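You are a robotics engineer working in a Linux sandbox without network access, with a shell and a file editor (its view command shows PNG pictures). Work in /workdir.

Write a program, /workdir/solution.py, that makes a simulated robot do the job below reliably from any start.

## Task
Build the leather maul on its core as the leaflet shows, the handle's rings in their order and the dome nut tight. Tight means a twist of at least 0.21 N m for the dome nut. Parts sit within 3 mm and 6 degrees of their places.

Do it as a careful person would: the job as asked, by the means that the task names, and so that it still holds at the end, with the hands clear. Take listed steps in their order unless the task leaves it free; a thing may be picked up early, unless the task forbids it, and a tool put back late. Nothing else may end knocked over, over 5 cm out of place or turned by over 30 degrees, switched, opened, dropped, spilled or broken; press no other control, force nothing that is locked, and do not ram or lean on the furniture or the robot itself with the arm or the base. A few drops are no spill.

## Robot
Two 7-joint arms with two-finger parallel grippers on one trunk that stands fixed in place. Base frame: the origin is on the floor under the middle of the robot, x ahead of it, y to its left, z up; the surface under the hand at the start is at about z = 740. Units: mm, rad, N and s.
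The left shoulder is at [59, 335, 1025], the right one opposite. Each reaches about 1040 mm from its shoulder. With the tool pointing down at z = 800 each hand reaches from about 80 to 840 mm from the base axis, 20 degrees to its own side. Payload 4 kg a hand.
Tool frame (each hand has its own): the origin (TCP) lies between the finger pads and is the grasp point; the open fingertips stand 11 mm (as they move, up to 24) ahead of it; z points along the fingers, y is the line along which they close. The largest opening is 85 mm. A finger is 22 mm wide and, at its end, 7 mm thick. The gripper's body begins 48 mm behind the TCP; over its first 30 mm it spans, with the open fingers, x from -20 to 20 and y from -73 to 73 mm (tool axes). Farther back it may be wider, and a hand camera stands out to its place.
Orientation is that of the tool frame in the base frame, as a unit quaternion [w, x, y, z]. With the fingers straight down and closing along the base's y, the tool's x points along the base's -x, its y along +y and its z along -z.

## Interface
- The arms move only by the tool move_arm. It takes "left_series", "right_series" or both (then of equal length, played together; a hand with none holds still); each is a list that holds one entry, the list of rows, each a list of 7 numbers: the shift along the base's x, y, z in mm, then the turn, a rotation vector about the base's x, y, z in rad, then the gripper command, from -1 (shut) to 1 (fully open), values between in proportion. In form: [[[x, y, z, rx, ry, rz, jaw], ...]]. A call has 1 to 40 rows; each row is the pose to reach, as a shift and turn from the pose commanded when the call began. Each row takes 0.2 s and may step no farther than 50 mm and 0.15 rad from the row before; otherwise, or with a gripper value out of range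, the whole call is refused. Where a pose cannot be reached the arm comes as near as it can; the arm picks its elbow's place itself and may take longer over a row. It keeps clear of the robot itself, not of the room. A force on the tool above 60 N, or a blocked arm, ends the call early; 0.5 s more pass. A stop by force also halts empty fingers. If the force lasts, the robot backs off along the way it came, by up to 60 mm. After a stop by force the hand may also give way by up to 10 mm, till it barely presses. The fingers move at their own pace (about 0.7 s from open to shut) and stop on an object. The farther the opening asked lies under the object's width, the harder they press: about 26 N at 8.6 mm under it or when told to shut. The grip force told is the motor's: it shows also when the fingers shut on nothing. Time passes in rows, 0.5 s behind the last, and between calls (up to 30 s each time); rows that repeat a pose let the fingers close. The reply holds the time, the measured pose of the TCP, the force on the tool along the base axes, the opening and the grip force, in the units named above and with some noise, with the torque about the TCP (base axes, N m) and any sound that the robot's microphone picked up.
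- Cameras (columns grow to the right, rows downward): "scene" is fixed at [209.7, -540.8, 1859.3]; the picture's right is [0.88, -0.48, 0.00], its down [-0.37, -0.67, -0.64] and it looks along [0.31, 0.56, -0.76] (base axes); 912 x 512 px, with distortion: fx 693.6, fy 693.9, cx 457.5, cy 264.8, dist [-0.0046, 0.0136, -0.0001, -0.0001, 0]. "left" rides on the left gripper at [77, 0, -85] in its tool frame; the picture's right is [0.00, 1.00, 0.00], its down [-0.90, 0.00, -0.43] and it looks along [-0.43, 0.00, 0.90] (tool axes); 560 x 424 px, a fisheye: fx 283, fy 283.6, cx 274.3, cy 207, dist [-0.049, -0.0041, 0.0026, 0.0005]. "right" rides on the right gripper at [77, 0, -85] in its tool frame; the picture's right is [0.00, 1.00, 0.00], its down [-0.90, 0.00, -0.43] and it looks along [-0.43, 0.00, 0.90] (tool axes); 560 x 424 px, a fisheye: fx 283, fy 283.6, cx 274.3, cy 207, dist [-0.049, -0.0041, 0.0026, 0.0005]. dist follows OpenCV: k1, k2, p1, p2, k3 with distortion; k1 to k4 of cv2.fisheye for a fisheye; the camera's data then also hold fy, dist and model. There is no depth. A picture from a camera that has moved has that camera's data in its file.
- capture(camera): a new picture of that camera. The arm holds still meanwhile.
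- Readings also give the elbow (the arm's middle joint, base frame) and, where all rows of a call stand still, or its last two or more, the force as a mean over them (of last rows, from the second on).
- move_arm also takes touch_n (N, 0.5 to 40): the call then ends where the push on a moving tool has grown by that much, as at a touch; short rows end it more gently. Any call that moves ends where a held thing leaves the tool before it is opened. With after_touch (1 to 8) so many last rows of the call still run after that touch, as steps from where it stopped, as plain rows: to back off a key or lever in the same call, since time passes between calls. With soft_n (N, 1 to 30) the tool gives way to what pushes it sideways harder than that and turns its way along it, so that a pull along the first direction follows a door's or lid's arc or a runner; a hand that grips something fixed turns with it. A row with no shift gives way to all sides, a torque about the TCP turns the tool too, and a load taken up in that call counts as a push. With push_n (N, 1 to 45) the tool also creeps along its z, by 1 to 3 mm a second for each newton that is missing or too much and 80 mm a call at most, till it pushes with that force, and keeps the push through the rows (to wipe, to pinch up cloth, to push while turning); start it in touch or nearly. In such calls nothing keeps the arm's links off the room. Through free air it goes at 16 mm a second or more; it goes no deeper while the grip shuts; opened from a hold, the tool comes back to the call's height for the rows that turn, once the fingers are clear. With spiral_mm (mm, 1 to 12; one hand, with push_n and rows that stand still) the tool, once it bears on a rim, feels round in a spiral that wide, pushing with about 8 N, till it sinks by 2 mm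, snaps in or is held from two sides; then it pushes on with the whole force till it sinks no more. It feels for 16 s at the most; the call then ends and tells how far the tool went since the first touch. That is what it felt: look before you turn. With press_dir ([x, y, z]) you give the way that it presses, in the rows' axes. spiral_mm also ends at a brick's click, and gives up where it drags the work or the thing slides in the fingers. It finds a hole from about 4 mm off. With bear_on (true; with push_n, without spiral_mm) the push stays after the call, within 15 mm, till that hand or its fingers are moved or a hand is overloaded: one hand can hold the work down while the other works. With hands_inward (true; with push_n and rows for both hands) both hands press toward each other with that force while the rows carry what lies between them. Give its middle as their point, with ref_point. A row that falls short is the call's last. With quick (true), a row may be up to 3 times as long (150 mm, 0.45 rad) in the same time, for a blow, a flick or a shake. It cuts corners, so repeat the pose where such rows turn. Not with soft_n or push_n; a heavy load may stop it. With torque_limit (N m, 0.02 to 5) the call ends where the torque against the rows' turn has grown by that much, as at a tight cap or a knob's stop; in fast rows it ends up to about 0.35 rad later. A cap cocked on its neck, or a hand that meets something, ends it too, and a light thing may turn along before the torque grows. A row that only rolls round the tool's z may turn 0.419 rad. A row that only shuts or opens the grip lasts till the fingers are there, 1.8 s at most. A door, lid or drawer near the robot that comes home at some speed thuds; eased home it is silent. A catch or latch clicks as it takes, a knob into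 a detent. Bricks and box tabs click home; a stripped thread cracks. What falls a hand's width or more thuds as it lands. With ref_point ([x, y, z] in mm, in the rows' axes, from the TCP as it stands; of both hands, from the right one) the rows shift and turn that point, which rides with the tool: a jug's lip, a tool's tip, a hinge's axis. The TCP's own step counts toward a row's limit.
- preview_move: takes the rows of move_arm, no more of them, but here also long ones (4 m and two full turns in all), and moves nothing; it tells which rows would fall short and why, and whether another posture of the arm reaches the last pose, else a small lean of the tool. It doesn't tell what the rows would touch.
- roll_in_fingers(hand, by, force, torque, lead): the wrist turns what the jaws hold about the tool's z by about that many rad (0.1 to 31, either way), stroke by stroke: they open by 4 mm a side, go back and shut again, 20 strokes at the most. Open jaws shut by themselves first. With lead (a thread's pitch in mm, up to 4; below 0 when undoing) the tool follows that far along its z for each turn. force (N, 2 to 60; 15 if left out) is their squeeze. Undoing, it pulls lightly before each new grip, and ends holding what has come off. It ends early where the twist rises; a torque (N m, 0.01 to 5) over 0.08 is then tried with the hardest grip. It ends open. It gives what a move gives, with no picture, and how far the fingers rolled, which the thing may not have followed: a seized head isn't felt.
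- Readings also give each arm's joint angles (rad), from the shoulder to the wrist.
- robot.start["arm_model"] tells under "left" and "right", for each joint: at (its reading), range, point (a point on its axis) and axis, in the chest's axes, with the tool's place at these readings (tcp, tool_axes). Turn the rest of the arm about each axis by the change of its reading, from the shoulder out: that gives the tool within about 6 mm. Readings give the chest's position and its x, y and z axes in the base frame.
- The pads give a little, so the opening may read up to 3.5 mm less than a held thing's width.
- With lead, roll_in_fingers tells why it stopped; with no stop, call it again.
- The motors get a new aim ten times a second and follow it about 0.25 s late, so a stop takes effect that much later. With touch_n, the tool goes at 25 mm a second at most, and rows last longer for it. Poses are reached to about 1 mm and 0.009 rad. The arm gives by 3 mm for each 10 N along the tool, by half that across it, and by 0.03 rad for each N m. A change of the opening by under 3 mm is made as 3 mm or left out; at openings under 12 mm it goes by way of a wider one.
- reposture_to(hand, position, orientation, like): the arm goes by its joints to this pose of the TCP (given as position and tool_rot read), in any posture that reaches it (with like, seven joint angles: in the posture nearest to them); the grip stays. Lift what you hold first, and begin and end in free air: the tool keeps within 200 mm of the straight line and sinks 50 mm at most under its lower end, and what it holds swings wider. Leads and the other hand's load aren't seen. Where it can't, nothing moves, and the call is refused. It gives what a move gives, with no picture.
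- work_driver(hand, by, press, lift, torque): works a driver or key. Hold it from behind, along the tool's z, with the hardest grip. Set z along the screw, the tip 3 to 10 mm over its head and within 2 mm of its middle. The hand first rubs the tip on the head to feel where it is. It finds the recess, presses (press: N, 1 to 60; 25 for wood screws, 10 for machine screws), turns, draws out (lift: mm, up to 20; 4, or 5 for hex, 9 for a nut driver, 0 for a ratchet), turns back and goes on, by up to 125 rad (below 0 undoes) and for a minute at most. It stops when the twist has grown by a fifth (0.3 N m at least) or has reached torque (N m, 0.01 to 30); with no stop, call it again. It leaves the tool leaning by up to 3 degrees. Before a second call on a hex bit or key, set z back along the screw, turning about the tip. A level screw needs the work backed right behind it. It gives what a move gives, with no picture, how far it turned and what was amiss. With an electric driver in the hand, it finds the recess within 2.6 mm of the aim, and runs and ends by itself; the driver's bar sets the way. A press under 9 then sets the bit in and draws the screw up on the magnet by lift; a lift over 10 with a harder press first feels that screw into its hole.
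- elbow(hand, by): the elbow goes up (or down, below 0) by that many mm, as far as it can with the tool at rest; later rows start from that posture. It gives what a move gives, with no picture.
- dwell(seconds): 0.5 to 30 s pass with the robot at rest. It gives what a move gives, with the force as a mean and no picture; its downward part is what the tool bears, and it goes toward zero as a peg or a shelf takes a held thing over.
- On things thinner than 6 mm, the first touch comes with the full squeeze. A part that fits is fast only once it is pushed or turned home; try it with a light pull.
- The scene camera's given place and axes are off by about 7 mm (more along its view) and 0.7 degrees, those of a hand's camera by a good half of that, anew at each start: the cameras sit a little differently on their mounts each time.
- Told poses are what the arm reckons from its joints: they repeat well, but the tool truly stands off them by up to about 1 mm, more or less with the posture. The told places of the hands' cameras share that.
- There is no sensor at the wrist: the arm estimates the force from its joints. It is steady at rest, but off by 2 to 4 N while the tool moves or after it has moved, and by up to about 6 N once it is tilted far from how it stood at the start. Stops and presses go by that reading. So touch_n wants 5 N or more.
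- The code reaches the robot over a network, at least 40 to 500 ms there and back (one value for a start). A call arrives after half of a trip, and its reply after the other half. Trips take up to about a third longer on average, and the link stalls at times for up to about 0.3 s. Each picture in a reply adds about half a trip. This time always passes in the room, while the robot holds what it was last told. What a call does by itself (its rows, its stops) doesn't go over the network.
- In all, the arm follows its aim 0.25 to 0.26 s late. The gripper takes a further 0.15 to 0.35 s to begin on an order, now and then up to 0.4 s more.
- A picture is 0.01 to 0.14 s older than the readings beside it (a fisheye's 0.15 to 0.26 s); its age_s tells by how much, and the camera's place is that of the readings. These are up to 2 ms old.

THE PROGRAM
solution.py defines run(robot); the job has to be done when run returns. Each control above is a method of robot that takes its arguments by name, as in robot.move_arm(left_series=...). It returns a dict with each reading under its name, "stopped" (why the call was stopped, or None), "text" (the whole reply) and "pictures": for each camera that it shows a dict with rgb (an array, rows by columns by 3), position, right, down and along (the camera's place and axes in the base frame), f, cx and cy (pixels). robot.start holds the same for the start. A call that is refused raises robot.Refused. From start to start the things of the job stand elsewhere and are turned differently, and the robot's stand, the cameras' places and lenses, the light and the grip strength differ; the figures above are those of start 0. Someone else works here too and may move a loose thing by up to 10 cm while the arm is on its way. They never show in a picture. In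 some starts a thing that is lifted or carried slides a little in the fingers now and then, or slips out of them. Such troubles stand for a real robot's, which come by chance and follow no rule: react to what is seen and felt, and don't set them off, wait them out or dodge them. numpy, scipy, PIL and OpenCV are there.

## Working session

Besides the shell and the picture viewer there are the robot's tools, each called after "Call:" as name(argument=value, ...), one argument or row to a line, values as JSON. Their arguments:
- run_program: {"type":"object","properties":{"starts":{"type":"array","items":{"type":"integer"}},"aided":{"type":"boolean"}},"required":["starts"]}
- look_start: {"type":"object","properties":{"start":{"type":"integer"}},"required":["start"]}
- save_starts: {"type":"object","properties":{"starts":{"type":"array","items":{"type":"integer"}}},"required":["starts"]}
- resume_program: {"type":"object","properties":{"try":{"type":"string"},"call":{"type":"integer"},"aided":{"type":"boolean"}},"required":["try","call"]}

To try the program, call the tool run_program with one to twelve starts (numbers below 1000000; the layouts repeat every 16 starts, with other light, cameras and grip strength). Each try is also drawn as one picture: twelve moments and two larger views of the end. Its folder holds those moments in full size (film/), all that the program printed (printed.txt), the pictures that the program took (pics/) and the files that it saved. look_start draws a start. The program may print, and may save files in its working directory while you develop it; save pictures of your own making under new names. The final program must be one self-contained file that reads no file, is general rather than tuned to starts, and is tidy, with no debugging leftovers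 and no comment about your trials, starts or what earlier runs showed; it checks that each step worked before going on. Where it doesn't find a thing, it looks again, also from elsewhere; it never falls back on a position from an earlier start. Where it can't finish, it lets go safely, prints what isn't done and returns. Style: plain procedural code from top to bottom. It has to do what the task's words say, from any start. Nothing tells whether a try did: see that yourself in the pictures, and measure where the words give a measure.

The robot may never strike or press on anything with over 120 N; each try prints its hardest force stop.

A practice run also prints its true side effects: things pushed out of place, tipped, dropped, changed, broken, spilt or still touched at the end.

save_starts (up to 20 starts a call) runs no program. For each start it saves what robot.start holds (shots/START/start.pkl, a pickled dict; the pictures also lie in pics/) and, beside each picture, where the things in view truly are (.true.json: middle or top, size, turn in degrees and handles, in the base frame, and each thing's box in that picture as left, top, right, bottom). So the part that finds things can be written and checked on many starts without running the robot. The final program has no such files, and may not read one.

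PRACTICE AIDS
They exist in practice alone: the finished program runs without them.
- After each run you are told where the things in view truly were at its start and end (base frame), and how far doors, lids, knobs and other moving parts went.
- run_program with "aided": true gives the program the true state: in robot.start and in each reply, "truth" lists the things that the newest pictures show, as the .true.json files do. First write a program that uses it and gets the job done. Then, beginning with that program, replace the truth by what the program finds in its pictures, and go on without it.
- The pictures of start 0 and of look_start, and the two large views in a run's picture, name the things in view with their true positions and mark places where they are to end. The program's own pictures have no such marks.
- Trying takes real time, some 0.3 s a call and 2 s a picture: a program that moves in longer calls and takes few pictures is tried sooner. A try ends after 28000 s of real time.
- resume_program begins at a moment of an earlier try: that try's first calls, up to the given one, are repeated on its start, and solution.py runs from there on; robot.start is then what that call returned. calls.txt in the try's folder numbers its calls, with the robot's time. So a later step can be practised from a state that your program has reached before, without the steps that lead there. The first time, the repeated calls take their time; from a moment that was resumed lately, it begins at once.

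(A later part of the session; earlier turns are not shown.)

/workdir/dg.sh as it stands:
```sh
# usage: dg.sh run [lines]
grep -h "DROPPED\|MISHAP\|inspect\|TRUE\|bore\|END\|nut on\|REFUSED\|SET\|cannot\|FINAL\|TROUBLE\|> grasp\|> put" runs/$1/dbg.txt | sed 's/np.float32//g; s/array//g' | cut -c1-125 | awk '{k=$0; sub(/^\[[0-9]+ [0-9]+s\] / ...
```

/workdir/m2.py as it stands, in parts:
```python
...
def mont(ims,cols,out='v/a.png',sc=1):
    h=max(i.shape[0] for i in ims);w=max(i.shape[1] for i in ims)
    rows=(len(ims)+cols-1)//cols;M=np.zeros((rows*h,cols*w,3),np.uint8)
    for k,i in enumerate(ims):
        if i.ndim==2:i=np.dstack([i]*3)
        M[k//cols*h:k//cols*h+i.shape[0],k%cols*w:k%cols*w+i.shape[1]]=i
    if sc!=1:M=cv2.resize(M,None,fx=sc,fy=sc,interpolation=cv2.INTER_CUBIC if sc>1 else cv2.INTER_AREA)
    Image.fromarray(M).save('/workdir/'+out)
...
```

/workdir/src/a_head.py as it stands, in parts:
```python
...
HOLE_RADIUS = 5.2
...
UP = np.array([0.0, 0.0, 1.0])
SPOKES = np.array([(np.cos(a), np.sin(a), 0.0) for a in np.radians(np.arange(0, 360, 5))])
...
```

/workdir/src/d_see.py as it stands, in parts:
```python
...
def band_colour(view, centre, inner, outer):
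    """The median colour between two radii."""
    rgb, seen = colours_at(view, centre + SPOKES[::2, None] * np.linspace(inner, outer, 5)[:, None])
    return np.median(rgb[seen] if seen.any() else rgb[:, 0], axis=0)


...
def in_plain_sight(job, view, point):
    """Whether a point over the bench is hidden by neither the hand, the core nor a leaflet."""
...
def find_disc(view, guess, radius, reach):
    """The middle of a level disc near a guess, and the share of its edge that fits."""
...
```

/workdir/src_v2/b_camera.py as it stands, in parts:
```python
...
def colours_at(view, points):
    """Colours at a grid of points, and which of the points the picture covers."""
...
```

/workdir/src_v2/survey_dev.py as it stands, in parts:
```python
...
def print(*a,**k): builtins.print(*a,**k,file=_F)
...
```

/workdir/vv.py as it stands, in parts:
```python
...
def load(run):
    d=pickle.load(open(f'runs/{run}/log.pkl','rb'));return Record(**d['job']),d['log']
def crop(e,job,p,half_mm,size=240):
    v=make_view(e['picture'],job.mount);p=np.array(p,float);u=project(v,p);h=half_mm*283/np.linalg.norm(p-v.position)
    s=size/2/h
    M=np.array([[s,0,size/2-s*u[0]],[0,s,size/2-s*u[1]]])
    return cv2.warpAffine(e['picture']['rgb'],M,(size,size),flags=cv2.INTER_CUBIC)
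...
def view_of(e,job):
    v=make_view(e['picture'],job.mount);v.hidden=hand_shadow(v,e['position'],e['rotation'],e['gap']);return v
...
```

```bash
cd /workdir; cat src/f_work.py
```

```text
# ---------------------------------------------------------------- looking round

def look(job):
    arm = job.arm
    view = make_view(job.robot.capture(camera=arm.hand)["pictures"][arm.hand], job.mount)
    view.hidden = hand_shadow(view, arm.position, arm.rotation, arm.opening)
    return view


def look_round(job, stations, **how):
    """Pictures from over these places (back, left, camera height), shifted after each mishap."""
    shift = 40 * direction(100 * job.mishaps) * (job.mishaps > 0)
    views = []
    for back, left, height in np.array(stations) + shift:
        if go_and_look(job, bench_point(job, back, left), height, **how):
            views.append(look(job))
            tend_elbow(job)
    return views


def look_closely(job, point):
    """A picture from over a point, as near as the hand can get; or None."""
    return look(job) if go_and_look(job, point, 230) or go_and_look(job, point, 340) else None


def loose(job, kind):
    return [part for part in job.parts if part.kind == kind]


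def missing(job, kind):
    return len(loose(job, kind)) < ORDER[len(job.built):].count(kind)


def list_parts(job, views):
    """Note the standing parts that the pictures show, as many of each kind as there should be."""
    spots = [spot for view in views for spot in spot_parts(job, view, bench_point(job, 0, 0), 290)]
    job.parts = []
    for part in gather(spots):
        if missing(job, part.kind) and stands_upright(job, views, part):
            job.parts.append(part)


def inspect(job, kind, point, views):
    """Look at a place from three sides, and note the part if it has fallen there."""
    close = [look_closely(job, point + 45 * direction(job.way + 120 * side)) for side in range(3)]
    close = showing(job, [view for view in close if view], point)
    if not close:
        return
    _, middle, axis = best_outline(job, close, kind, point, 15)
    middle, axis = refine_outline(close + showing(job, views, point), kind, middle, axis)
    NOTE('inspect', kind, middle, axis, len(close), fallen_merit(job, close, kind, middle, axis))
    if fallen_merit(job, close, kind, middle, axis) > 0.35:
        if kind != "nut" or abs(axis[2]) > 0.8:  # here the outline does not tell top from bottom
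            axis = axis * np.sign(axis[2]) * (-1 if kind == "nut" and shows_bore(close, middle) else 1)
        rise = middle[2] - half_height(kind, axis) - job.top
        job.parts.append(make_part(kind, middle, axis, rise * (rise > 8), fallen=True))


def survey(job):
    """Look over the bench for the parts, standing or fallen."""
    job.arm.gap = 85.0
    views = look_round(job, STATIONS)
    list_parts(job, views)
    if any(missing(job, kind) for kind in SIZE):
        views += look_round(job, OUTPOSTS)
        list_parts(job, views)
    for kind in SIZE:
        for point in search_bench(job, views, kind)[:3] if missing(job, kind) else []:
            if missing(job, kind):
                inspect(job, kind, point, views)


def find_workplace(job):
    """Find the mat, and with it roughly the core.  Gives both arms, the nearer one first."""
    robot = job.robot
    arms = [make_arm(robot.start, hand) for hand in ("left", "right")]
    views = [make_view(picture) for picture in robot.start["pictures"].values()]
    for _ in range(3):
        middle, heading, _ = find_mat(views, (500, 0), 700, np.arange(-90, 90, 3), 8)
        middle, job.heading, share = find_mat(views, middle, 30, heading + np.arange(-4, 4.1, 0.5), 3)
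        if share > 0.3:
            job.core = (middle - MAT_MIDDLE * direction(job.heading))[:2]
            return sorted(arms, key=lambda arm: np.linalg.norm(arm.points[0, :2] - job.core))
        for arm in arms:
            move(job, arm.pose + [-30, 0, 40, 0, 0], arm=arm)
            move(job, [*arm.pose[:3], outward(arm, arm.position), arm.pose[4] + 10], arm=arm)
        views += [make_view(robot.capture(camera=name)["pictures"][name])
                  for name in robot.start["pictures"]]
    raise Trouble("the maul's mat is not to be seen")


def get_ready(job):
    """Calibrate the hand's camera, and find the core, the leaflet and the parts."""
    views = look_round(job, STATIONS)
    views += look_round(job, [(70, 0, 350)], turns=(0, 20), lean=0)
    views += look_round(job, [(0, 70, 350)], turns=(90, 70), lean=0)
    views += look_round(job, [(0, -60, 350)], turns=(-60, -40), lean=0)
    views += look_round(job, [(0, 40, 370), (0, -40, 370)])
    if len(views) < 3:
        raise Mishap("the hand does not get over the mat")
    mat = flat_grid(bench_point(job, MAT_MIDDLE, 0), job.heading, (150, 190), 4, job.top)
    job.mat_colour = np.median(np.vstack([rgb[seen] for rgb, seen in
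                                          (colours_at(view, mat) for view in views)]), axis=0)
    job.leaflet = find_leaflet(job, views)
    fit_mount(job, views)
    views = [make_view(view.picture, job.mount, view.hidden) for view in views]
    job.first_views, job.leaflet = views, find_leaflet(job, views)
    list_parts(job, views)
    job.way = choose_way(job)
    job.tip = find_tip(job)


def choose_way(job):
    """The hand's heading at the core: the one that leaves the joints the most room."""
    arm, best = job.arm, []
    for turn in (20, 40, 0, 60, -20, 80):
        heading = outward(arm, job.core) + turn
        high, low = (np.array([*bench_point(job, 0, 0, up), heading, LEAN]) for up in (310, 105))
        _, margin, _ = rehearse(job, arm, high, upright_posture(arm, high), low[None, None], arm.gap)
        best.append((min(margin[0], 0.25), -len(best), heading))
    return max(best)[2]


def find_tip(job):
    """The middle of the core's tip, from four sides, as the hand sees it when it works there."""
    tip = bench_point(job, 0, 0, TIP_HEIGHT)
    found = []
    for side in range(4):
        camera = tip + 28 * direction(job.way + 90 * side) + 148 * UP
        go_to(job, np.array([*camera - tool_axes(job.way, LEAN) @ CAMERA, job.way, LEAN]))
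        centre, fit = find_disc(look(job), tip, TIP_RADIUS, 4)
        NOTE('tip', side, centre - tip, fit)
        if fit > 0.4:
            found.append(centre)
    if len(found) < 2:
        raise Mishap("the core's tip is not to be seen")
    return np.mean(found, axis=0)


# ---------------------------------------------------------------- picking up and putting down

def working_lean(kind):
    return 0 if kind == "nut" else LEAN


def holds(job, grip):
    return -4.5 < job.arm.opening - grip.width < 2


def check_hold(job):
    if not holds(job, job.held):
        raise Mishap(f"the {job.held.kind} part has slipped")


def forget_held(job):
    job.arm.load, job.held = NO_LOAD, None


def let_go(job):
    work_fingers(job, max(job.held.gap, job.arm.opening + 8))
    forget_held(job)


def sight_part(job, part, view):
    """Note where a close picture shows a standing part, and any newcomer beside it."""
    there = False
    for spot in spot_parts(job, view, part.place, 80) if view else []:
        if spot.kind == part.kind and np.linalg.norm((spot.place - part.place)[:2]) < 10:
            part.place, there = spot.place, True
        elif spot.fit > 0.6 and all(np.linalg.norm((spot.place - other.place)[:2]) > 15
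                                    for other in job.parts):
            job.parts.append(make_part(spot.kind, spot.place))
    if not there:
        raise Mishap(f"the {part.kind} part is not where it was")
    if part.kind == "nut" and shows_bore([view], part.place - 4 * UP):
        part.axis, part.fallen = -UP, True
        raise Mishap("the nut lies on its dome")


def hover_over(job, part, plan):
    """Bring the open fingers over a part, and make sure of its place."""
    pose, route = plan
    if part.fallen:
        travel(job, route)
    elif pose[4] >= 0:
        travel(job, route)
        sight_part(job, part, look(job))
    else:  # leaning back, the hand hides the part from its camera
        sight_part(job, part, look_closely(job, part.place))
        go_to(job, raised(pose, HOVER))


def grasp(job, part, plan):
    """Pick a part up to the hover height."""
    arm, (heading, lean) = job.arm, plan[0][3:]
    grip = grip_on(part, heading, lean)
    arm.gap = grip.gap
    hover_over(job, part, plan)
    pose = rest_pose(job, grip, part, heading)
    if hand_room(job, pose[None], arm.gap, part)[0] < 0:
        raise Mishap(f"there is no room for the fingers round the {part.kind} part")
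    move(job, raised(pose, HOVER - 15), step=15)
    move(job, pose, step=5, touch_n=10)
    if arm.position[2] > pose[2] + (8 if part.fallen else 3):
        raise Mishap(f"the fingers did not get down round the {part.kind} part")
    work_fingers(job, 0)
    if not holds(job, grip):
        work_fingers(job, max(grip.gap, arm.opening + 8))
        raise Mishap(f"the fingers missed the {part.kind} part")
    middle = np.array([*part.place[:2], job.top + part.rise + half_height(part.kind, part.axis)])
    grip.middle = (middle - arm.position) @ arm.rotation * [1, 0, 1]
    radius, height = SIZE[part.kind]
    arm.load = np.array([[*grip.middle + along * height * grip.axis, radius + 3]
                         for along in (-0.3, 0, 0.3)])
    job.parts, job.held = [other for other in job.parts if other is not part], grip
    move(job, raised(pose, HOVER), step=15)
    check_hold(job)


def free_place(job, lean):
    """Where to set the held part down so that the hand can take it again as it needs to."""
    grip = Record(**vars(job.held) | {"lean": lean})
    places = np.array([bench_point(job, back, left) for back in range(-180, 120, 30)
                       for left in range(-180, 181, 30) if np.hypot(back, left) > 115])
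    room = [min([np.linalg.norm((place - part.place)[:2]) for part in job.parts] + [90])
            for place in places]
    reach = np.linalg.norm((places - job.arm.points[0])[:, :2], axis=1)
    way = np.linalg.norm((places - job.arm.position)[:, :2], axis=1)
    for index in np.argsort(abs(reach - 560) / 5 + way / 20 - room)[:20]:
        part = make_part(grip.kind, places[index])
        poses = [rest_pose(job, grip, part, heading) for heading in headings_at(job, part)]
        plan = plan_reach(job, np.array(poses), part, grip.gap)
        if plan and plan_grasp(job, part, [working_lean(grip.kind)]):
            return part, plan
    raise Mishap("there is no free place on the mat")


def put_down(job, lean=None):
    """Set the held part on a free place of the mat."""
    part, (pose, route) = free_place(job, job.held.lean if lean is None else lean)
    travel(job, route)
    move(job, raised(pose, 25), step=10, touch_n=10)
    move(job, raised(pose, -1), step=3, touch_n=7)
    still_held = job.arm.opening > 5
    let_go(job)
    move(job, raised(pose, HOVER), step=15)
    if not still_held:
        raise Mishap(f"the {part.kind} part has slipped")
    part.reachable = True
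    job.parts.append(part)


def rescue_fallen(job):
    """Bring the parts that have fallen back to the open mat, and stand them up."""
    for _ in range(4):
        plans = ((part, plan_rescue(job, part)) for part in job.parts if part.fallen)
        part, plan = next(((part, plan) for part, plan in plans if plan), (None, None))
        if not plan:
            return
        grasp(job, part, plan)
        put_down(job, righting_lean(job.held))
        survey(job)


def pick_up(job, kind):
    for leans in ([working_lean(kind)], GRASPS):
        for part in loose(job, kind):
            plan = not part.fallen and plan_grasp(job, part, leans)
            if plan:
                return grasp(job, part, plan)
    raise Mishap(f"the {kind} part is " + ("out of reach" if loose(job, kind) else "not to be seen"))


def fetch(job, kind):
    """Get a part of this kind into the hand, with the lean that its fitting needs."""
    for _ in range(3):
        pick_up(job, kind)
        if job.held.lean == working_lean(kind):
            return
        put_down(job)
    raise Mishap(f"the {kind} part cannot be taken the right way")


def clear_round_core(job):
    """Move aside the parts that the growing stack would put out of the hand's reach."""
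    finished = Record(**vars(job) | {"built": ORDER[:-1]})
    for part in list(job.parts):
        near = np.linalg.norm(part.place[:2] - job.core) < 115
        if near and not (part.fallen or part.reachable) and part.kind != "head":
            finished.parts = job.parts
            part.reachable = bool(plan_grasp(finished, part, GRASPS))
            plan = None if part.reachable else plan_grasp(job, part, [LEAN, *GRASPS])
            if plan:
                grasp(job, part, plan)
                put_down(job)


# ---------------------------------------------------------------- threading a part on

def seat(job):
    """The height of the top of the stack."""
    return job.top + FLANGE_HEIGHT + sum(SIZE[kind][1] for kind in job.built)


def held_foot(job):
    """Where the middle of the held part's underside is."""
    return job.arm.position + job.arm.rotation @ job.held.middle - SIZE[job.held.kind][1] / 2 * UP


def foot_pose(job, point):
    """The pose at the core that brings the held part's underside to a point."""
    grip = job.held
    middle = point + SIZE[grip.kind][1] / 2 * UP
    return np.array([*middle - tool_axes(job.way, grip.lean) @ grip.middle, job.way, grip.lean])


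def measure_in_hand(job):
    """See by its outline and its hole where the held part sits between the fingers."""
    kind, view = job.held.kind, look(job)
    view.hidden = None
    guess = held_foot(job) + RIM_HEIGHT[kind] * UP
    found = [find_disc(view, guess, SIZE[kind][0], 8)]
    if kind != "nut":
        centre, fit = found[0]
        found.append(find_disc(view, *((centre, HOLE_RADIUS, 3) if fit > 0.4 else (guess, HOLE_RADIUS, 8))))
    weights = [max(fit - 0.35, 0) ** 2 for _, fit in found]
    NOTE('in hand', kind, *[(np.array([direction(job.way), direction(job.way + 90)]) @ (c - guess), round(float(f), 2)) for c, f in found])
    if sum(weights):
        centre = np.average([centre for centre, _ in found], axis=0, weights=weights)
        job.held.middle = job.held.middle + (centre - guess) @ job.arm.rotation


def bring_over_tip(job):
    """Bring the held part's hole just over the core's tip."""
    go_to(job, foot_pose(job, job.tip + 14 * UP - 60 * direction(job.way)))
    check_hold(job)
    measure_in_hand(job)
    move(job, foot_pose(job, job.tip + 14 * UP), step=15)
    move(job, raised(job.arm.pose, -4) + [*(job.tip - held_foot(job))[:2], 0, 0, 0], step=4)
    NOTE('aim error', held_foot(job) - job.tip)
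    check_hold(job)


def lower(job, height, step, touch):
    """Lower the held part's underside to a height.  False if it bears on something before."""
    move(job, raised(job.arm.pose, height - held_foot(job)[2]), step=step, touch_n=touch)
    NOTE('lowered to', held_foot(job) - job.tip, 'wanted', height - job.tip[2], 'gap', job.arm.opening)
    return held_foot(job)[2] < height + 2


def feel_for_hole(job):
    arm = job.arm
    if arm.opening > 5:
        send(job, arm, [[0, 0, 0, 0, 0, 0, jaw(arm.gap)]] * 2, push_n=8, spiral_mm=4,
             press_dir=[0, 0, -1])
        adopt_reading(arm)
    NOTE('after spiral', held_foot(job) - job.tip, 'gap', job.arm.opening)


def tops_stack(job, kind):
    """Whether a look from the side shows a part of this kind in the next place on the stack."""
    top = np.array([*job.tip[:2], seat(job) + SIZE[kind][1]])
    for side in np.array([180, 120, 240]) + 15 * np.sin(job.mishaps):
        if go_and_look(job, top + 130 * direction(job.way + side), 390):
            view = look(job)
            centre, fit = find_disc(view, top, SIZE[kind][0], 8)
            misfit = mismatch(job, view, centre, SIZE[kind][0] + 0.3)[kind]
            NOTE('on stack', side, centre - top, fit, misfit)
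            if fit > 0.3 and np.linalg.norm(centre - top) < 3.5 and misfit < 16:
                return True
    return False


def thread_on(job):
    """Lead the held part over the thread and down the core to its seat, and let go."""
    arm, kind = job.arm, job.held.kind
    past = job.tip[2] - THREAD_LENGTH - 10
    for _ in range(3):
        if held_foot(job)[2] > past + 2 and not lower(job, past, 1.5, 7):
            feel_for_hole(job)
    if held_foot(job)[2] > past + 4 and arm.opening > 5:
        raise Mishap(f"the {kind} part does not go on the core")
    lowest = max(seat(job), job.tip[2] - BRACKET_CLEAR + (held_foot(job) - arm.position)[2])
    for _ in range(2):
        if held_foot(job)[2] > lowest + 2.5 and arm.opening > 5:
            lower(job, lowest + 0.5, 5, 12)
    job.led_down = holds(job, job.held)
    let_go(job)
    move(job, raised(arm.pose, job.tip[2] + 45 - arm.pose[2]), step=25)
    if not tops_stack(job, kind):
        raise Mishap(f"the {kind} part is not to be seen on the stack")
```

```bash
cd /workdir; cat src/g_nut.py src/z_dev.py; cat exp/base.py exp/e8.py; cat vv.py
```

```text
# ---------------------------------------------------------------- the nut

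def roll(job, by, torque):
    """Turn the nut stroke by stroke.  True if the twist rose to this torque."""
    arm = job.arm
    reply = job.robot.roll_in_fingers(hand=arm.hand, by=by, torque=torque,
                                      lead=float(np.sign(by) * THREAD_PITCH))
    take_reading(arm, reply)
    adopt_posture(arm)
    arm.gap = arm.opening
    return "twist" in (reply["stopped"] or "")


def nut_on_tip(job):
    """Whether a look from over the core shows brass where its tip should be."""
    if not go_and_look(job, job.tip, 390):
        return False
    return mismatch(job, look(job), job.tip + 8 * UP, SIZE["nut"][0])["nut"] < 25


def feel_nut(job):
    """Feel how high the dome stands over its place, and put the open fingers round the nut."""
    arm, (radius, height) = job.arm, SIZE["nut"]
    high = np.array([*arm.pose[:2], job.tip[2] + height + 35, arm.pose[3], 0])
    move(job, high, step=15)
    work_fingers(job, 0)
    move(job, raised(high, -40), step=1.5, touch_n=6)
    top = arm.position[2] - fingertip_reach(0)
    move(job, high, step=15)
    work_fingers(job, 2 * radius + FINGER_PLAY)
    NOTE('dome top', top, 'over place', top - height - seat(job))
    if top < seat(job) + height - 4:
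        raise Mishap("the nut is not on the core")
    grip = top - height + GRIP_HEIGHT["nut"] + fingertip_reach(2 * radius)
    move(job, [*high[:2], grip, *high[3:]], step=4, touch_n=10)
    return top - height - seat(job)


def set_on_thread(job):
    """Set the held nut on the thread."""
    if abs(job.held.middle[0]) > 4:
        raise Mishap("the nut sits askew in the fingers")
    lower(job, job.tip[2] - 12, 1, 6)
    if held_foot(job)[2] > job.tip[2] - 2.5:
        feel_for_hole(job)
    check_hold(job)
    if np.linalg.norm((held_foot(job) - job.tip)[:2]) > 3:
        raise Mishap("the nut does not go on the thread")
    forget_held(job)


def screw_down(job):
    """Run the nut down to the pommel and tighten it."""
    for _ in range(3):
        for _ in range(4):
            if roll(job, 12, 0.1):
                break
        if feel_nut(job) < 2.5:
            break
    else:
        raise Trouble("the nut does not run down to the pommel")
    if not any(roll(job, 1, twist) for twist in TWISTS):
        raise Trouble("the nut is on, but the pads slip before it is tight")


# ---------------------------------------------------------------- the whole job

def bring_to_core(job, kind):
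    job.led_down = False
    clear_round_core(job)
    fetch(job, kind)
    bring_over_tip(job)


def fit_part(job, kind):
    """Fit a part, unless it is gone from the bench because it is on the stack already."""
    rescue_fallen(job)
    if not (missing(job, kind) and (job.led_down or tops_stack(job, kind))):
        bring_to_core(job, kind)
        thread_on(job)
    job.built.append(kind)
    job.led_down = False


def fit_nut(job):
    rescue_fallen(job)
    if missing(job, "nut") and nut_on_tip(job):
        go_to(job, np.array([*job.tip + 60 * UP, job.way, 0]))
        feel_nut(job)
    else:
        bring_to_core(job, "nut")
        set_on_thread(job)
    screw_down(job)
    job.built.append("nut")


def get_clear(job):
    """Lift the hand away from whatever it is at, and set down what it still holds."""
    arm = job.arm
    if job.held and arm.opening < 5:
        forget_held(job)
    height = arm.position[2] + 50
    if np.linalg.norm(arm.position[:2] - job.core) < 45:
        height = job.top + TIP_HEIGHT + (90 if job.held else 70)
    if arm.position[2] < min(height, job.top + 330):
        move(job, raised(arm.pose, height - arm.pose[2]), step=10)
    tend_elbow(job, 15)
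    if job.held:
        put_down(job)


def persist(job, step, *details):
    """Do a step; after a mishap get clear, look over the bench and do it again."""
    for attempt in range(ATTEMPTS):
        try:
            if attempt:
                get_clear(job)
                if job.tip is not None:
                    survey(job)
            return step(job, *details)
        except (Mishap, job.robot.Refused) as mishap:
            job.mishaps += 1
            reason = str(mishap)
            NOTE('MISHAP', reason)
    raise Trouble(reason)


def withdraw(job):
    """Leave the hand empty and clear of the work."""
    for _ in range(3):
        try:
            get_clear(job)
            go_and_look(job, bench_point(job, -130, 0), 450)
            return
        except (Mishap, job.robot.Refused):
            job.mishaps += 1


def run(robot):
    job = Record(robot=robot, arm=None, idle_arm=([], []), mount=np.zeros(6), top=BENCH_TOP,
                 leaflet=(170.0, 0.0), tip=None, parts=[], built=[], held=None, led_down=False,
                 mishaps=0)
    try:
        job.arm, idle = find_workplace(job)
        park(job, idle)
        unwind(job)
        persist(job, get_ready)
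        for kind in ORDER[:-1]:
            persist(job, fit_part, kind)
            tend_elbow(job)
        persist(job, fit_nut)
        print("The maul is built and its nut is tight.")
    except (Trouble, robot.Refused) as trouble:
        print(f"Not finished: {trouble}.  Still to fit: {', '.join(ORDER[len(job.built):])}.")
    if job.arm:
        withdraw(job)


# ---- dev hooks
import pickle, builtins, traceback, sys, os, time, zlib
np.set_printoptions(precision=2,suppress=True,linewidth=200)
_F=open("dbg.txt","w",buffering=1);LOG=[];REPLIES=[];_J={'wall':(1e3,0),'t0':time.time()}
REPLAY=None
def NOTE(*a): builtins.print('[%d %.0fs]'%(_J.get('n',0),_J.get('t',0)),*[round(x,2) if isinstance(x,float) else x for x in a],file=_F)
class Spy:
    def __init__(s,r):
        s.r=r;s.start=r.start;s.Refused=r.Refused;s.old=[]
        if REPLAY:
            old=pickle.loads(zlib.decompress(open(REPLAY[0]+'/replies.z','rb').read()));s.start=old[0];s.old=old[1:REPLAY[1]+1]
        REPLIES.append(s.start)
    def __getattr__(s,name):
        def call(**k):
            _J['n']=_J.get('n',0)+1
            if s.old:
                nm,r=s.old.pop(0)
                if nm!=name: raise RuntimeError('replay differs at %d: %s %s'%(_J['n'],nm,name))
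            else:
                try: r=getattr(s.r,name)(**k)
                except s.Refused as e: NOTE('REFUSED',name,e);_J['n']-=1;raise
            REPLIES.append((name,r))
            _J['t']=r.get('time',_J.get('t',0));job=_J.get('job')
            if job is None or job.arm is None: return r
            a=job.arm;h=a.hand
            if name=='capture':
                LOG.append(dict(n=_J['n'],tag=[f.name for f in traceback.extract_stack()[-5:-1]],picture=r['pictures'][k['camera']],truth=r.get('truth'),position=a.position,rotation=a.rotation,pose=a.pose,joints=a.joints,gap=a.opening,held=job.held and Record(**vars(job.held)),built=list(job.built)))
                return r
            c,rad=arm_spheres(a,np.array(r[h+'_joint angles'])[None],a.gap)
            w=(WALL-on_bench(job,c[0])[1]-rad)[-7:].min()
            if w<_J['wall'][0]: _J['wall']=(round(float(w)),_J['n'])
            if r.get('stopped') or 'spiral_mm' in k or name not in('move_arm','reposture_to'):
                NOTE('   ',name,{a:b for a,b in k.items() if 'series' not in a},'|',' '.join(l for l in r['text'].split('\n') if not l.startswith(('left_','right_','time','chest','left joints','right joints')))[:200],'F',r[h+'_contact_force'],'gap',r[h+'_finger_gap'],'z',r[h+'_position'])
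            for l in r['text'].split('\n'):
                if 'sound' in l.lower() or 'heard' in l.lower(): NOTE('SOUND',l)
            return r
        return call
def _wrap(name):
    f=globals()[name]
    def g(job,*a,**k):
        _J['job']=job;NOTE('>',name,*[x if isinstance(x,str) else (x.kind,x.place) if hasattr(x,'place') else x[0] if isinstance(x,tuple) else '' for x in a])
        r=f(job,*a,**k)
        if name in('survey','get_ready'): NOTE('parts',[(p.kind,*np.round(p.place[:2]).astype(int).tolist()) for p in job.parts if p.fallen or name=='get_ready'],'missing',[k for k in SIZE if missing(job,k)])
        return r
    globals()[name]=g
for _n in ('find_workplace','get_ready','survey','grasp','put_down','screw_down','get_clear'):
    if _n in globals(): _wrap(_n)
_run=run
def run(robot):
    try: _run(Spy(robot))
    finally:
        job=_J['job'];NOTE('END built',len(job.built),'mishaps',job.mishaps,'wall',_J['wall'],'real s',round(time.time()-_J['t0']))
        pickle.dump(dict(log=LOG,job={k:v for k,v in vars(job).items() if k not in('robot','parts','first_views')},parts=[(p.kind,p.place) for p in job.parts]),open('log.pkl','wb'))
        open('replies.z','wb').write(zlib.compress(pickle.dumps(REPLIES),1))

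def revive(robot, path):
    d=pickle.load(open(path,'rb'))
    job=Record(robot=robot,**d['job']);job.parts=[Record(kind=k,place=p) for k,p in d['parts']]
    _J['job']=job
    take_reading(job.arm,robot.start)
    return job,d
def show(r,h='left',names=('dome',)):
    NOTE(' | '.join(l for l in r['text'].split('\n') if not l.startswith(('right','chest','left_joint','left_elbow','left joints'))))
    if r.get('truth'): NOTE([ (t.get('name'),t.get('centre'),t.get('yaw'),t.get('tilt')) for t in r['truth'] if any(n in t['name'] for n in names)])
KEYS={'maul head':'head','guard':'guard','black l':'black','red l':'red','beige l':'beige','brown l':'brown','pommel':'pommel','dome':'nut'}
def kind_of(name): return next((v for k,v in KEYS.items() if k in name),None)
_survey=survey
def survey(job):
    n=len(LOG);_survey(job);T={}
    for e in LOG[n:]:
        for t in e['truth'] or []:
            if kind_of(t['name']): T[(t['name'],*np.round(np.array(t['centre'])/8))]=t
    for t in T.values():
        b=np.array(on_bench(job,np.array(t['centre'])));k=kind_of(t['name'])
        if np.hypot(*b[:2])>8 and (3<t['tilt']<177 or k=='nut' or t['foot_top_z'][0]>742 or np.hypot(*b[:2])<80 or b[1]<-260 or b[0]>170): NOTE('TRUE',k,b,'tilt',t['tilt'],'yaw',t['yaw'])
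def set_at(job,back,left,rise,lean=None,headings=None):
    p=make_part(job.held.kind,bench_point(job,back,left),rise=rise);g=Record(**vars(job.held)|{'lean':job.held.lean if lean is None else lean})
    plan=plan_reach(job,np.array([rest_pose(job,g,p,h) for h in headings_at(job,p)]),p,g.gap)
    if not plan: NOTE('cannot set at',back,left);put_down(job);return
    pose,route=plan;travel(job,route);move(job,pose,step=5,touch_n=7);let_go(job);move(job,raised(pose,HOVER),step=15);job.parts.append(p);tend_elbow(job);NOTE('SET',p.kind,back,left,rise)
def take(job,kind,leans,n=0):
    for p in loose(job,kind)[n:]:
        plan=plan_grasp(job,p,leans)
        if plan: grasp(job,p,plan);return True
def flip_nut(job):
    take(job,'nut',[-20]);put_down(job,58);p=job.parts[-1];p.axis=direction(job.arm.pose[3]+180)*np.sign(-1);p.fallen=True
    job.parts.pop();inspect(job,'nut',p.place+14*UP,[]);p=loose(job,'nut')[0]
    for lean in (-20,-10,-30):
        plan=plan_grasp(job,p,[lean],suits=lambda g:tool_axes(0,55)[2]@g.axis<-0.8)
        if plan: grasp(job,p,plan);put_down(job,57);return
def _run(robot):
    job = Record(robot=robot, arm=None, idle_arm=([], []), mount=np.zeros(6), top=BENCH_TOP,leaflet=(170.0, 0.0), tip=None, parts=[], built=[], held=None, led_down=False,mishaps=0)
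    job.arm, idle = find_workplace(job);park(job, idle);unwind(job);get_ready(job)
    rng=np.random.default_rng(int(job.mat_colour.sum()*100))
    persist(job,fit_part,'head')
    def tryit(f):
        try: f()
        except Mishap as m: NOTE('SETUP MISHAP',m);get_clear(job)
    tryit(lambda:flip_nut(job))
    tryit(lambda:take(job,'black',[-15]) and set_at(job,-55,rng.uniform(-15,15),0))
    tryit(lambda:take(job,'red',[-15]) and set_at(job,rng.uniform(-15,15),rng.choice([-1,1])*56,14))
    tryit(lambda:take(job,'guard',[24]) and set_at(job,rng.uniform(-120,60),-330,8))
    tryit(lambda:take(job,'beige',[24]) and set_at(job,job.leaflet[0]-12,0,20))
    survey(job)
    try:
        for kind in ORDER[1:5]: persist(job,fit_part,kind);tend_elbow(job)
        persist(job,lambda job:(rescue_fallen(job),fetch(job,'nut')))
        look(job);NOTE('FINAL',[t for t in LOG[-1]['truth'] if 'dome' in t['name']])
    except Trouble as t: NOTE('TROUBLE',t)
import pickle,sys,numpy as np,cv2
from m2 import mont
exec(''.join(open(f'src/{f}.py').read() for f in ('a_head','b_camera','c_arm','d_see','d_tip','e_plan')))
def load(run):
    d=pickle.load(open(f'runs/{run}/log.pkl','rb'));return Record(**d['job']),d['log']
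def crop(e,job,p,half_mm,size=240):
    v=make_view(e['picture'],job.mount);p=np.array(p,float);u=project(v,p);h=half_mm*283/np.linalg.norm(p-v.position)
    s=size/2/h
    M=np.array([[s,0,size/2-s*u[0]],[0,s,size/2-s*u[1]]])
    return cv2.warpAffine(e['picture']['rgb'],M,(size,size),flags=cv2.INTER_CUBIC)
def tr(e,key): return [t for t in e['truth'] if key in t['name']]
KEYS={'maul head':'head','guard':'guard','black l':'black','red l':'red','beige l':'beige','brown l':'brown','pommel':'pommel','dome':'nut'}
def kind_of(name): return next((v for k,v in KEYS.items() if k in name),None)
def view_of(e,job):
    v=make_view(e['picture'],job.mount);v.hidden=hand_shadow(v,e['position'],e['rotation'],e['gap']);return v
def truths(es):
    T={}
    for e in es:
        for t in e['truth'] or []:
            k=kind_of(t['name'])
            if k and not any(kk[0]==k and np.linalg.norm(np.array(kk[1:])-t['centre'])<5 for kk in T): T[(k,*t['centre'])]=t
    return [Record(kind=k[0],c=np.array(k[1:]),tilt=t['tilt'],yaw=t['yaw']) for k,t in T.items()]
np.set_printoptions(precision=1,suppress=True,linewidth=200)
```

```bash
cd /workdir; ls runs; cat m2.py; for r in 023_start24 023_start26; do echo == $r; sh dg.sh $r 45; done
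```

```text
002_start15
003_start0
004_start0
005_start0
006_start0
007_start0
009_start15
009_start7
010_start11
010_start2
010_start4
010_start7
011_start1
011_start10
011_start12
011_start13
011_start14
011_start15
011_start3
011_start4
011_start5
011_start6
011_start8
011_start9
012_start0
012_start4
013_start0
014_start0
015_start4
016_start4
017_start4
018_start4
019_start1
019_start2
019_start5
019_start6
020_start20
020_start23
020_start25
020_start29
021_start16
021_start17
021_start18
021_start19
022_start16
022_start17
022_start18
022_start21
023_start19
023_start22
023_start24
023_start26
import sys,glob,numpy as np,cv2
from PIL import Image
def mont(ims,cols,out='v/a.png',sc=1):
    h=max(i.shape[0] for i in ims);w=max(i.shape[1] for i in ims)
    rows=(len(ims)+cols-1)//cols;M=np.zeros((rows*h,cols*w,3),np.uint8)
    for k,i in enumerate(ims):
        if i.ndim==2:i=np.dstack([i]*3)
        M[k//cols*h:k//cols*h+i.shape[0],k%cols*w:k%cols*w+i.shape[1]]=i
    if sc!=1:M=cv2.resize(M,None,fx=sc,fy=sc,interpolation=cv2.INTER_CUBIC if sc>1 else cv2.INTER_AREA)
    Image.fromarray(M).save('/workdir/'+out)
if __name__=='__main__':
    mont([np.array(Image.open(f).convert('RGB')) for f in sys.argv[3:]],int(sys.argv[1]),sc=float(sys.argv[2]))
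== 023_start24
[33 73s] > grasp ('head', ([525.19,  49.1 , 803.91])) [523.34  48.81 806.3    8.87  24.  ]
[50 114s] > grasp ('nut', ([685.75,   1.45, 754.91])) [685.63   4.43 769.55  92.29 -20.  ]
[53 119s] bore [(2.1862798)]
[59 135s] > put_down 
[70 158s] inspect nut [534.98  31.64 754.44] [-0.49 -0.87  0.02] 3 0.49
[70 158s] > grasp ('nut', ([534.98,  31.64, 754.44])) [536.93  37.15 770.67  70.49 -20.  ]
[81 187s] > grasp ('black', ([732.26, 195.02, 751.91])) [732.56 207.75 767.5   88.64 -15.  ]
[91 209s] cannot set at -55 5.09
[91 209s] > put_down
[98 230s] > grasp ('red', ([540.89, 144.83, 751.91])) [540.66 132.16 767.27 -91.06 -15.  ]
[113 266s] SET red 10.67 -56 14
[113 266s] > grasp ('guard', ([506.57, 237.23, 747.91])) [506.01 234.55 766.25  78.26  24.  ]
[121 285s] SETUP MISHAP the guard part has slipped
[123 290s] > grasp ('beige', ([610.28,  57.18, 751.91])) [607.06  57.54 767.37  -6.38  24.  ]
[137 322s] SET beige 164.0 0 20
[162 390s] inspect nut [515.63  43.87 752.57] [ 0.03 -0.05 -1.  ] 3 0.7
[162 390s] bore [(0.7096021), (0.70011157), (0.69187003)]
[162 390s] TRUE red [  9.54 -65.02   6.09] tilt 0 yaw 131.0
[162 390s] TRUE nut [-121.46 -122.02   11.09] tilt 180 yaw 103.0
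[162 390s] > grasp ('nut', ([515.63,  43.87, 752.57])) [515.63  43.87 766.95 -12.14   0.  ]
[195 478s] inspect nut [546.07  46.5  752.11] [-0.02  0.06 -1.  ] 3 0.7
[195 478s] bore [(0.7701776), (0.6786807), (0.7523245)]
[195 478s] TRUE nut [ -90.46 -120.02   11.09] tilt 180 yaw 105.0
[195 478s] > grasp ('nut', ([546.07,  46.5 , 752.11])) [546.07  46.5  766.85 -10.26   0.  ]
[229 568s] inspect nut [547.14  45.61 752.79] [-0.    0.06 -1.  ] 3 0.69
[229 568s] bore [(0.79083997), (0.67720556), (0.5911524)]
[229 568s] TRUE nut [ -89.46 -121.02   11.09] tilt 180 yaw 104.0
[229 568s] > grasp ('nut', ([547.14,  45.61, 752.79])) [547.14  45.61 766.56 -10.28   0.  ]
[261 655s] inspect nut [548.12  46.03 753.25] [ 0.07  0.01 -1.  ] 3 0.69
[261 655s] bore [(0.7565146), (0.5868593), (0.65640414)]
[261 655s] TRUE nut [ -89.46 -120.02   11.09] tilt 180 yaw 103.0
[261 655s] > grasp ('nut', ([548.12,  46.03, 753.25])) [548.12  46.03 767.22 -10.2    0.  ]
[295 746s] inspect nut [545.32  46.59 751.58] [-0.01  0.05 -1.  ] 3 0.68
[295 746s] bore [(0.7491347), (0.7336095), (0.78874487)]
[295 746s] TRUE nut [ -91.46 -120.02   11.09] tilt 180 yaw 102.0
[295 746s] > grasp ('guard', ([527.97, 239.96, 747.91])) [527.   237.4  766.25  69.11  24.  ]
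[311 787s] > grasp ('nut', ([545.32,  46.59, 751.58])) [545.32  46.59 766.77 -10.29   0.  ]
[347 880s] inspect nut [547.4   46.23 751.98] [-0.01  0.03 -1.  ] 3 0.69
[347 880s] bore [(0.7328444), (0.7035211), (0.6412093)]
[347 880s] > grasp ('nut', ([547.4 ,  46.23, 751.98])) [547.4   46.23 767.01 -10.22   0.  ]
[383 973s] inspect nut [548.01  45.95 753.23] [ 0.05  0.12 -0.99] 3 0.68
[383 973s] bore [(0.77546734), (0.6730669), (0.55685794)]
[383 973s] > grasp ('nut', ([548.01,  45.95, 753.23])) [548.01  45.95 765.94 -10.21   0.  ]
[416 1061s] inspect nut [546.66  46.52 752.63] [-0.05  0.03 -1.  ] 3 0.69
[416 1061s] bore [(0.778287), (0.74028635), (0.7544692)]
== 023_start26
[31 63s] > grasp ('head', ([413.53, 366.68, 802.58])) [415.08 365.63 804.97 145.94  24.  ]
[51 113s] > grasp ('nut', ([329.28, 213.33, 753.58])) [332.26 213.16 768.21  -3.4  -20.  ]
[53 117s] bore [(1.9677039)]
[60 133s] > put_down 
[75 162s] inspect nut [555.16 150.32 755.42] [ 0.35  0.94 -0.01] 3 0.67
[75 162s] > grasp ('nut', ([555.16, 150.32, 755.42])) [ 554.11  144.57  769.26 -100.36  -20.  ]
[85 187s] > grasp ('black', ([448.01, 225.73, 750.58])) [460.7  226.84 766.16   4.98 -15.  ]
[94 210s] cannot set at -55 -12.75
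[94 210s] > put_down
[101 230s] > grasp ('red', ([665.43, 230.25, 750.58])) [671.64 241.3  765.93  60.66 -15.  ]
[115 266s] SET red 1.34 -56 14
[115 266s] > grasp ('guard', ([656.47, 172.7 , 746.58])) [653.74 172.45 764.91   5.24  24.  ]
[126 292s] SET guard -55.6 -330 8
[126 292s] > grasp ('beige', ([612.44, 428.28, 750.58])) [609.63 429.9  766.03 -29.9   24.  ]
[138 318s] SET beige 211.79 0 20
[161 377s] inspect guard [484.17 -10.49 746.74] [ 0.01 -0.2   0.98] 3 0.88
[167 411s] inspect nut [573.26 143.46 752.7 ] [ 0.08 -0.01 -1.  ] 3 0.64
[167 411s] bore [(0.8234381), (0.86625177), (0.4258432)]
[167 411s] TRUE guard [ -57.69 -330.14    5.42] tilt 0 yaw -167.0
[167 411s] TRUE beige [195.31  -0.14   7.42] tilt 0 yaw 37.0
[167 411s] TRUE red [  1.31 -63.14  11.42] tilt 18 yaw -71.0
[167 411s] TRUE nut [  31.31 -177.14   12.42] tilt 180 yaw 176.0
[167 411s] > grasp ('guard', ([484.17, -10.49, 746.74])) [484.17 -10.49 762.41 -18.74   0.  ]
[206 503s] inspect nut [572.79 142.71 753.17] [-0.   -0.13 -0.99] 3 0.57
[206 503s] bore [(0.7148123), (0.8665715), (0.39381158)]
[206 503s] > grasp ('nut', ([572.79, 142.71, 753.17])) [572.79 142.71 764.24  -0.05   0.  ]
[241 590s] inspect nut [570.56 139.02 753.02] [ 0.09 -0.06 -0.99] 3 0.62
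[241 590s] bore [(0.7211367), (0.8254495), (0.3947115)]
[241 590s] TRUE nut [  28.31 -181.14   12.42] tilt 180 yaw 175.0
[241 590s] > grasp ('nut', ([570.56, 139.02, 753.02])) [570.56 139.02 765.71  -0.5    0.  ]
[279 684s] inspect nut [568.05 139.36 753.67] [ 0.08 -0.06 -1.  ] 3 0.63
[279 684s] bore [(0.7474054), (0.8605244), (0.5274335)]
[279 684s] TRUE nut [  26.31 -180.14   12.42] tilt 180 yaw 175.0
[279 684s] > grasp ('nut', ([568.05, 139.36, 753.67])) [568.05 139.36 765.68  -0.56   0.  ]
[314 773s] inspect nut [569.11 139.61 753.35] [ 0.01 -0.07 -1.  ] 3 0.63
[314 773s] bore [(0.7815803), (0.8583504), (0.51883096)]
[314 773s] TRUE nut [  27.31 -180.14   12.42] tilt 180 yaw 175.0
[314 773s] > grasp ('guard', ([630.29, 229.73, 746.58])) [627.59 229.25 764.91  10.04  24.  ]
[333 814s] > grasp ('nut', ([569.11, 139.61, 753.35])) [569.11 139.61 765.13  -0.49   0.  ]
[362 862s] > grasp ('black', ([543.2 , 498.35, 750.58])) [542.55 494.96 766.5   79.22  24.  ]
[380 902s] > grasp ('red', ([368.9 , 467.48, 750.58])) [372.24 467.71 766.29 184.01  24.  ]
[397 942s] > grasp ('beige', ([737.26, 321.03, 750.58])) [734.08 321.63 766.03 -10.75  24.  ]
[417 984s] > grasp ('nut', ([603.06, 168.52, 753.58])) [603.06 168.52 765.92   3.45   0.  ]
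[420 987s] bore [(0.3323271)]
[420 987s] MISHAP the nut lies on its dome
```

```bash
cd /workdir; cat > n1.py <<'E'
from vv import *
import glob
ims=[]
for run in sorted(glob.glob('runs/023_*'))+sorted(glob.glob('runs/022_*'))[:2]:
    try: job,log=load(run[5:])
    except Exception as ex: print(run,ex);continue
    c={}
    for e in log:
        for t in e['truth'] or []:
            if 'dome' in t['name'] and (t['tilt']<5 or t['tilt']>150):
                v=view_of(e,job);p=np.array(t['centre']);d=v.position-p
                if in_plain_sight(job,v,p) and np.hypot(*d[:2])<0.5*d[2] and d[2]<260:
                    key=t['tilt']>150
                    c[key]=c.get(key,0)+1
                    if c[key]<=(5 if key else 2):
                        im=crop(e,job,p,28,160);cv2.putText(im,'%s %d t%d'%(run[-7:],e['n'],t['tilt']),(2,12),0,0.4,(255,255,0),1);ims.append(im)
    print(run,c)
mont(ims,8)
E
python n1.py
```

```text
runs/023_start19 {False: 1}
runs/023_start22 {False: 2, True: 71}
runs/023_start24 {False: 1, True: 71}
runs/023_start26 {False: 1, True: 21}
runs/022_start16 {False: 5}
runs/022_start17 {False: 5}
```

View /workdir/v/a.png

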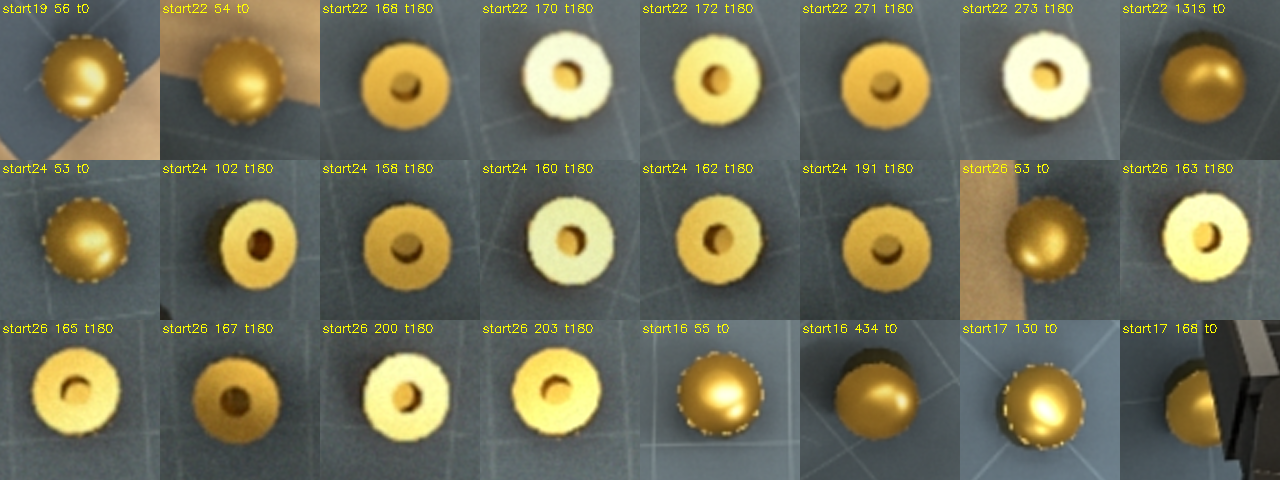

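```bash
cd /workdir; cat > n2.py <<'E'
from vv import *
import glob
np.set_printoptions(precision=2)
rng=np.random.default_rng(0)
R={}
for run in sorted(glob.glob('runs/02*'))+sorted(glob.glob('runs/019*')):
    try: job,log=load(run[5:])
    except Exception as ex: print(run,ex);continue
    for e in log:
        if e['held'] is not None and e['held'].kind=='nut': continue
        for t in e['truth'] or []:
            if 'dome' in t['name'] and (t['tilt']<5 or t['tilt']>150) and t['centre'][2]<job.top+20:
                v=view_of(e,job);p=np.array(t['centre']);d=v.position-p
                if in_plain_sight(job,v,p) and np.hypot(*d[:2])<0.9*d[2]:
                    top=p+11*UP+np.r_[rng.normal(0,0.7,2),0]
                    rgb,seen=colours_at(v,top+SPOKES[::2,None]*np.linspace(1,5,5)[:,None])
                    s=np.percentile(rgb.sum(-1),10)/band_colour(v,top,7,12).sum()
                    f=find_disc(v,top,HOLE_RADIUS,2)[1]
                    R.setdefault((t['tilt']>150,d[2]<260,np.hypot(*d[:2])<0.4*d[2]),[]).append((s,f))
for k in sorted(R):
    a=np.array(R[k]);print('flipped,near,overhead',k,len(a),np.percentile(a[:,0],[0,2,10,50,90,98,100]),np.percentile(a[:,1],[0,2,10,50,90,98,100]))
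E
python n2.py
```

```text
flipped,near,overhead (False, np.False_, np.False_) 333 [0.18 0.58 0.75 1.04 1.53 1.69 1.85] [0.   0.   0.43 0.58 0.75 0.81 0.9 ]
flipped,near,overhead (False, np.False_, np.True_) 298 [0.81 0.92 1.04 1.38 1.78 1.89 1.94] [0.   0.   0.4  0.58 0.72 0.79 0.92]
flipped,near,overhead (False, np.True_, np.False_) 49 [0.35 0.38 0.93 1.1  1.42 1.62 1.67] [0.   0.   0.   0.4  0.54 0.58 0.75]
flipped,near,overhead (False, np.True_, np.True_) 22 [0.93 0.96 1.01 1.29 1.62 1.7  1.71] [0.   0.   0.   0.42 0.51 0.57 0.6 ]
flipped,near,overhead (True, np.False_, np.False_) 190 [0.06 0.07 0.1  0.17 0.24 0.29 0.32] [0.   0.69 0.9  1.   1.   1.   1.  ]
flipped,near,overhead (True, np.False_, np.True_) 186 [0.15 0.16 0.21 0.35 0.75 0.84 0.88] [0.69 0.86 0.94 1.   1.   1.   1.  ]
flipped,near,overhead (True, np.True_, np.False_) 10 [0.14 0.14 0.14 0.18 0.3  0.34 0.35] [0.78 0.81 0.94 1.   1.   1.   1.  ]
flipped,near,overhead (True, np.True_, np.True_) 160 [0.17 0.22 0.26 0.38 0.52 0.65 0.79] [0.81 0.84 0.88 0.97 1.   1.   1.  ]
```

```bash
cd /workdir; cat >> n2.py <<'E'
print()
for k in sorted(R):
    a=np.array(R[k]);print('flipped,near,overhead',k,len(a),np.percentile(a[:,1]-a[:,0],[0,1,2,10,50,90,98,99,100]))
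E
python n2.py | tail -8
```

```text
flipped,near,overhead (False, np.False_, np.False_) 333 [-1.68 -1.21 -1.1  -0.93 -0.48 -0.2  -0.1   0.14  0.41]
flipped,near,overhead (False, np.False_, np.True_) 298 [-1.81 -1.6  -1.47 -1.22 -0.8  -0.49 -0.3  -0.26 -0.14]
flipped,near,overhead (False, np.True_, np.False_) 49 [-1.41 -1.31 -1.21 -1.12 -0.79 -0.53 -0.38 -0.37 -0.35]
flipped,near,overhead (False, np.True_, np.True_) 22 [-1.71 -1.7  -1.7  -1.18 -0.92 -0.65 -0.53 -0.51 -0.5 ]
flipped,near,overhead (True, np.False_, np.False_) 190 [-0.23 -0.21  0.53  0.67  0.81  0.9   0.93  0.93  0.93]
flipped,near,overhead (True, np.False_, np.True_) 186 [0.01 0.13 0.16 0.24 0.63 0.79 0.83 0.84 0.85]
flipped,near,overhead (True, np.True_, np.False_) 10 [0.49 0.5  0.52 0.64 0.81 0.85 0.85 0.85 0.85]
flipped,near,overhead (True, np.True_, np.True_) 160 [0.12 0.21 0.22 0.44 0.58 0.73 0.77 0.8  0.83]
```

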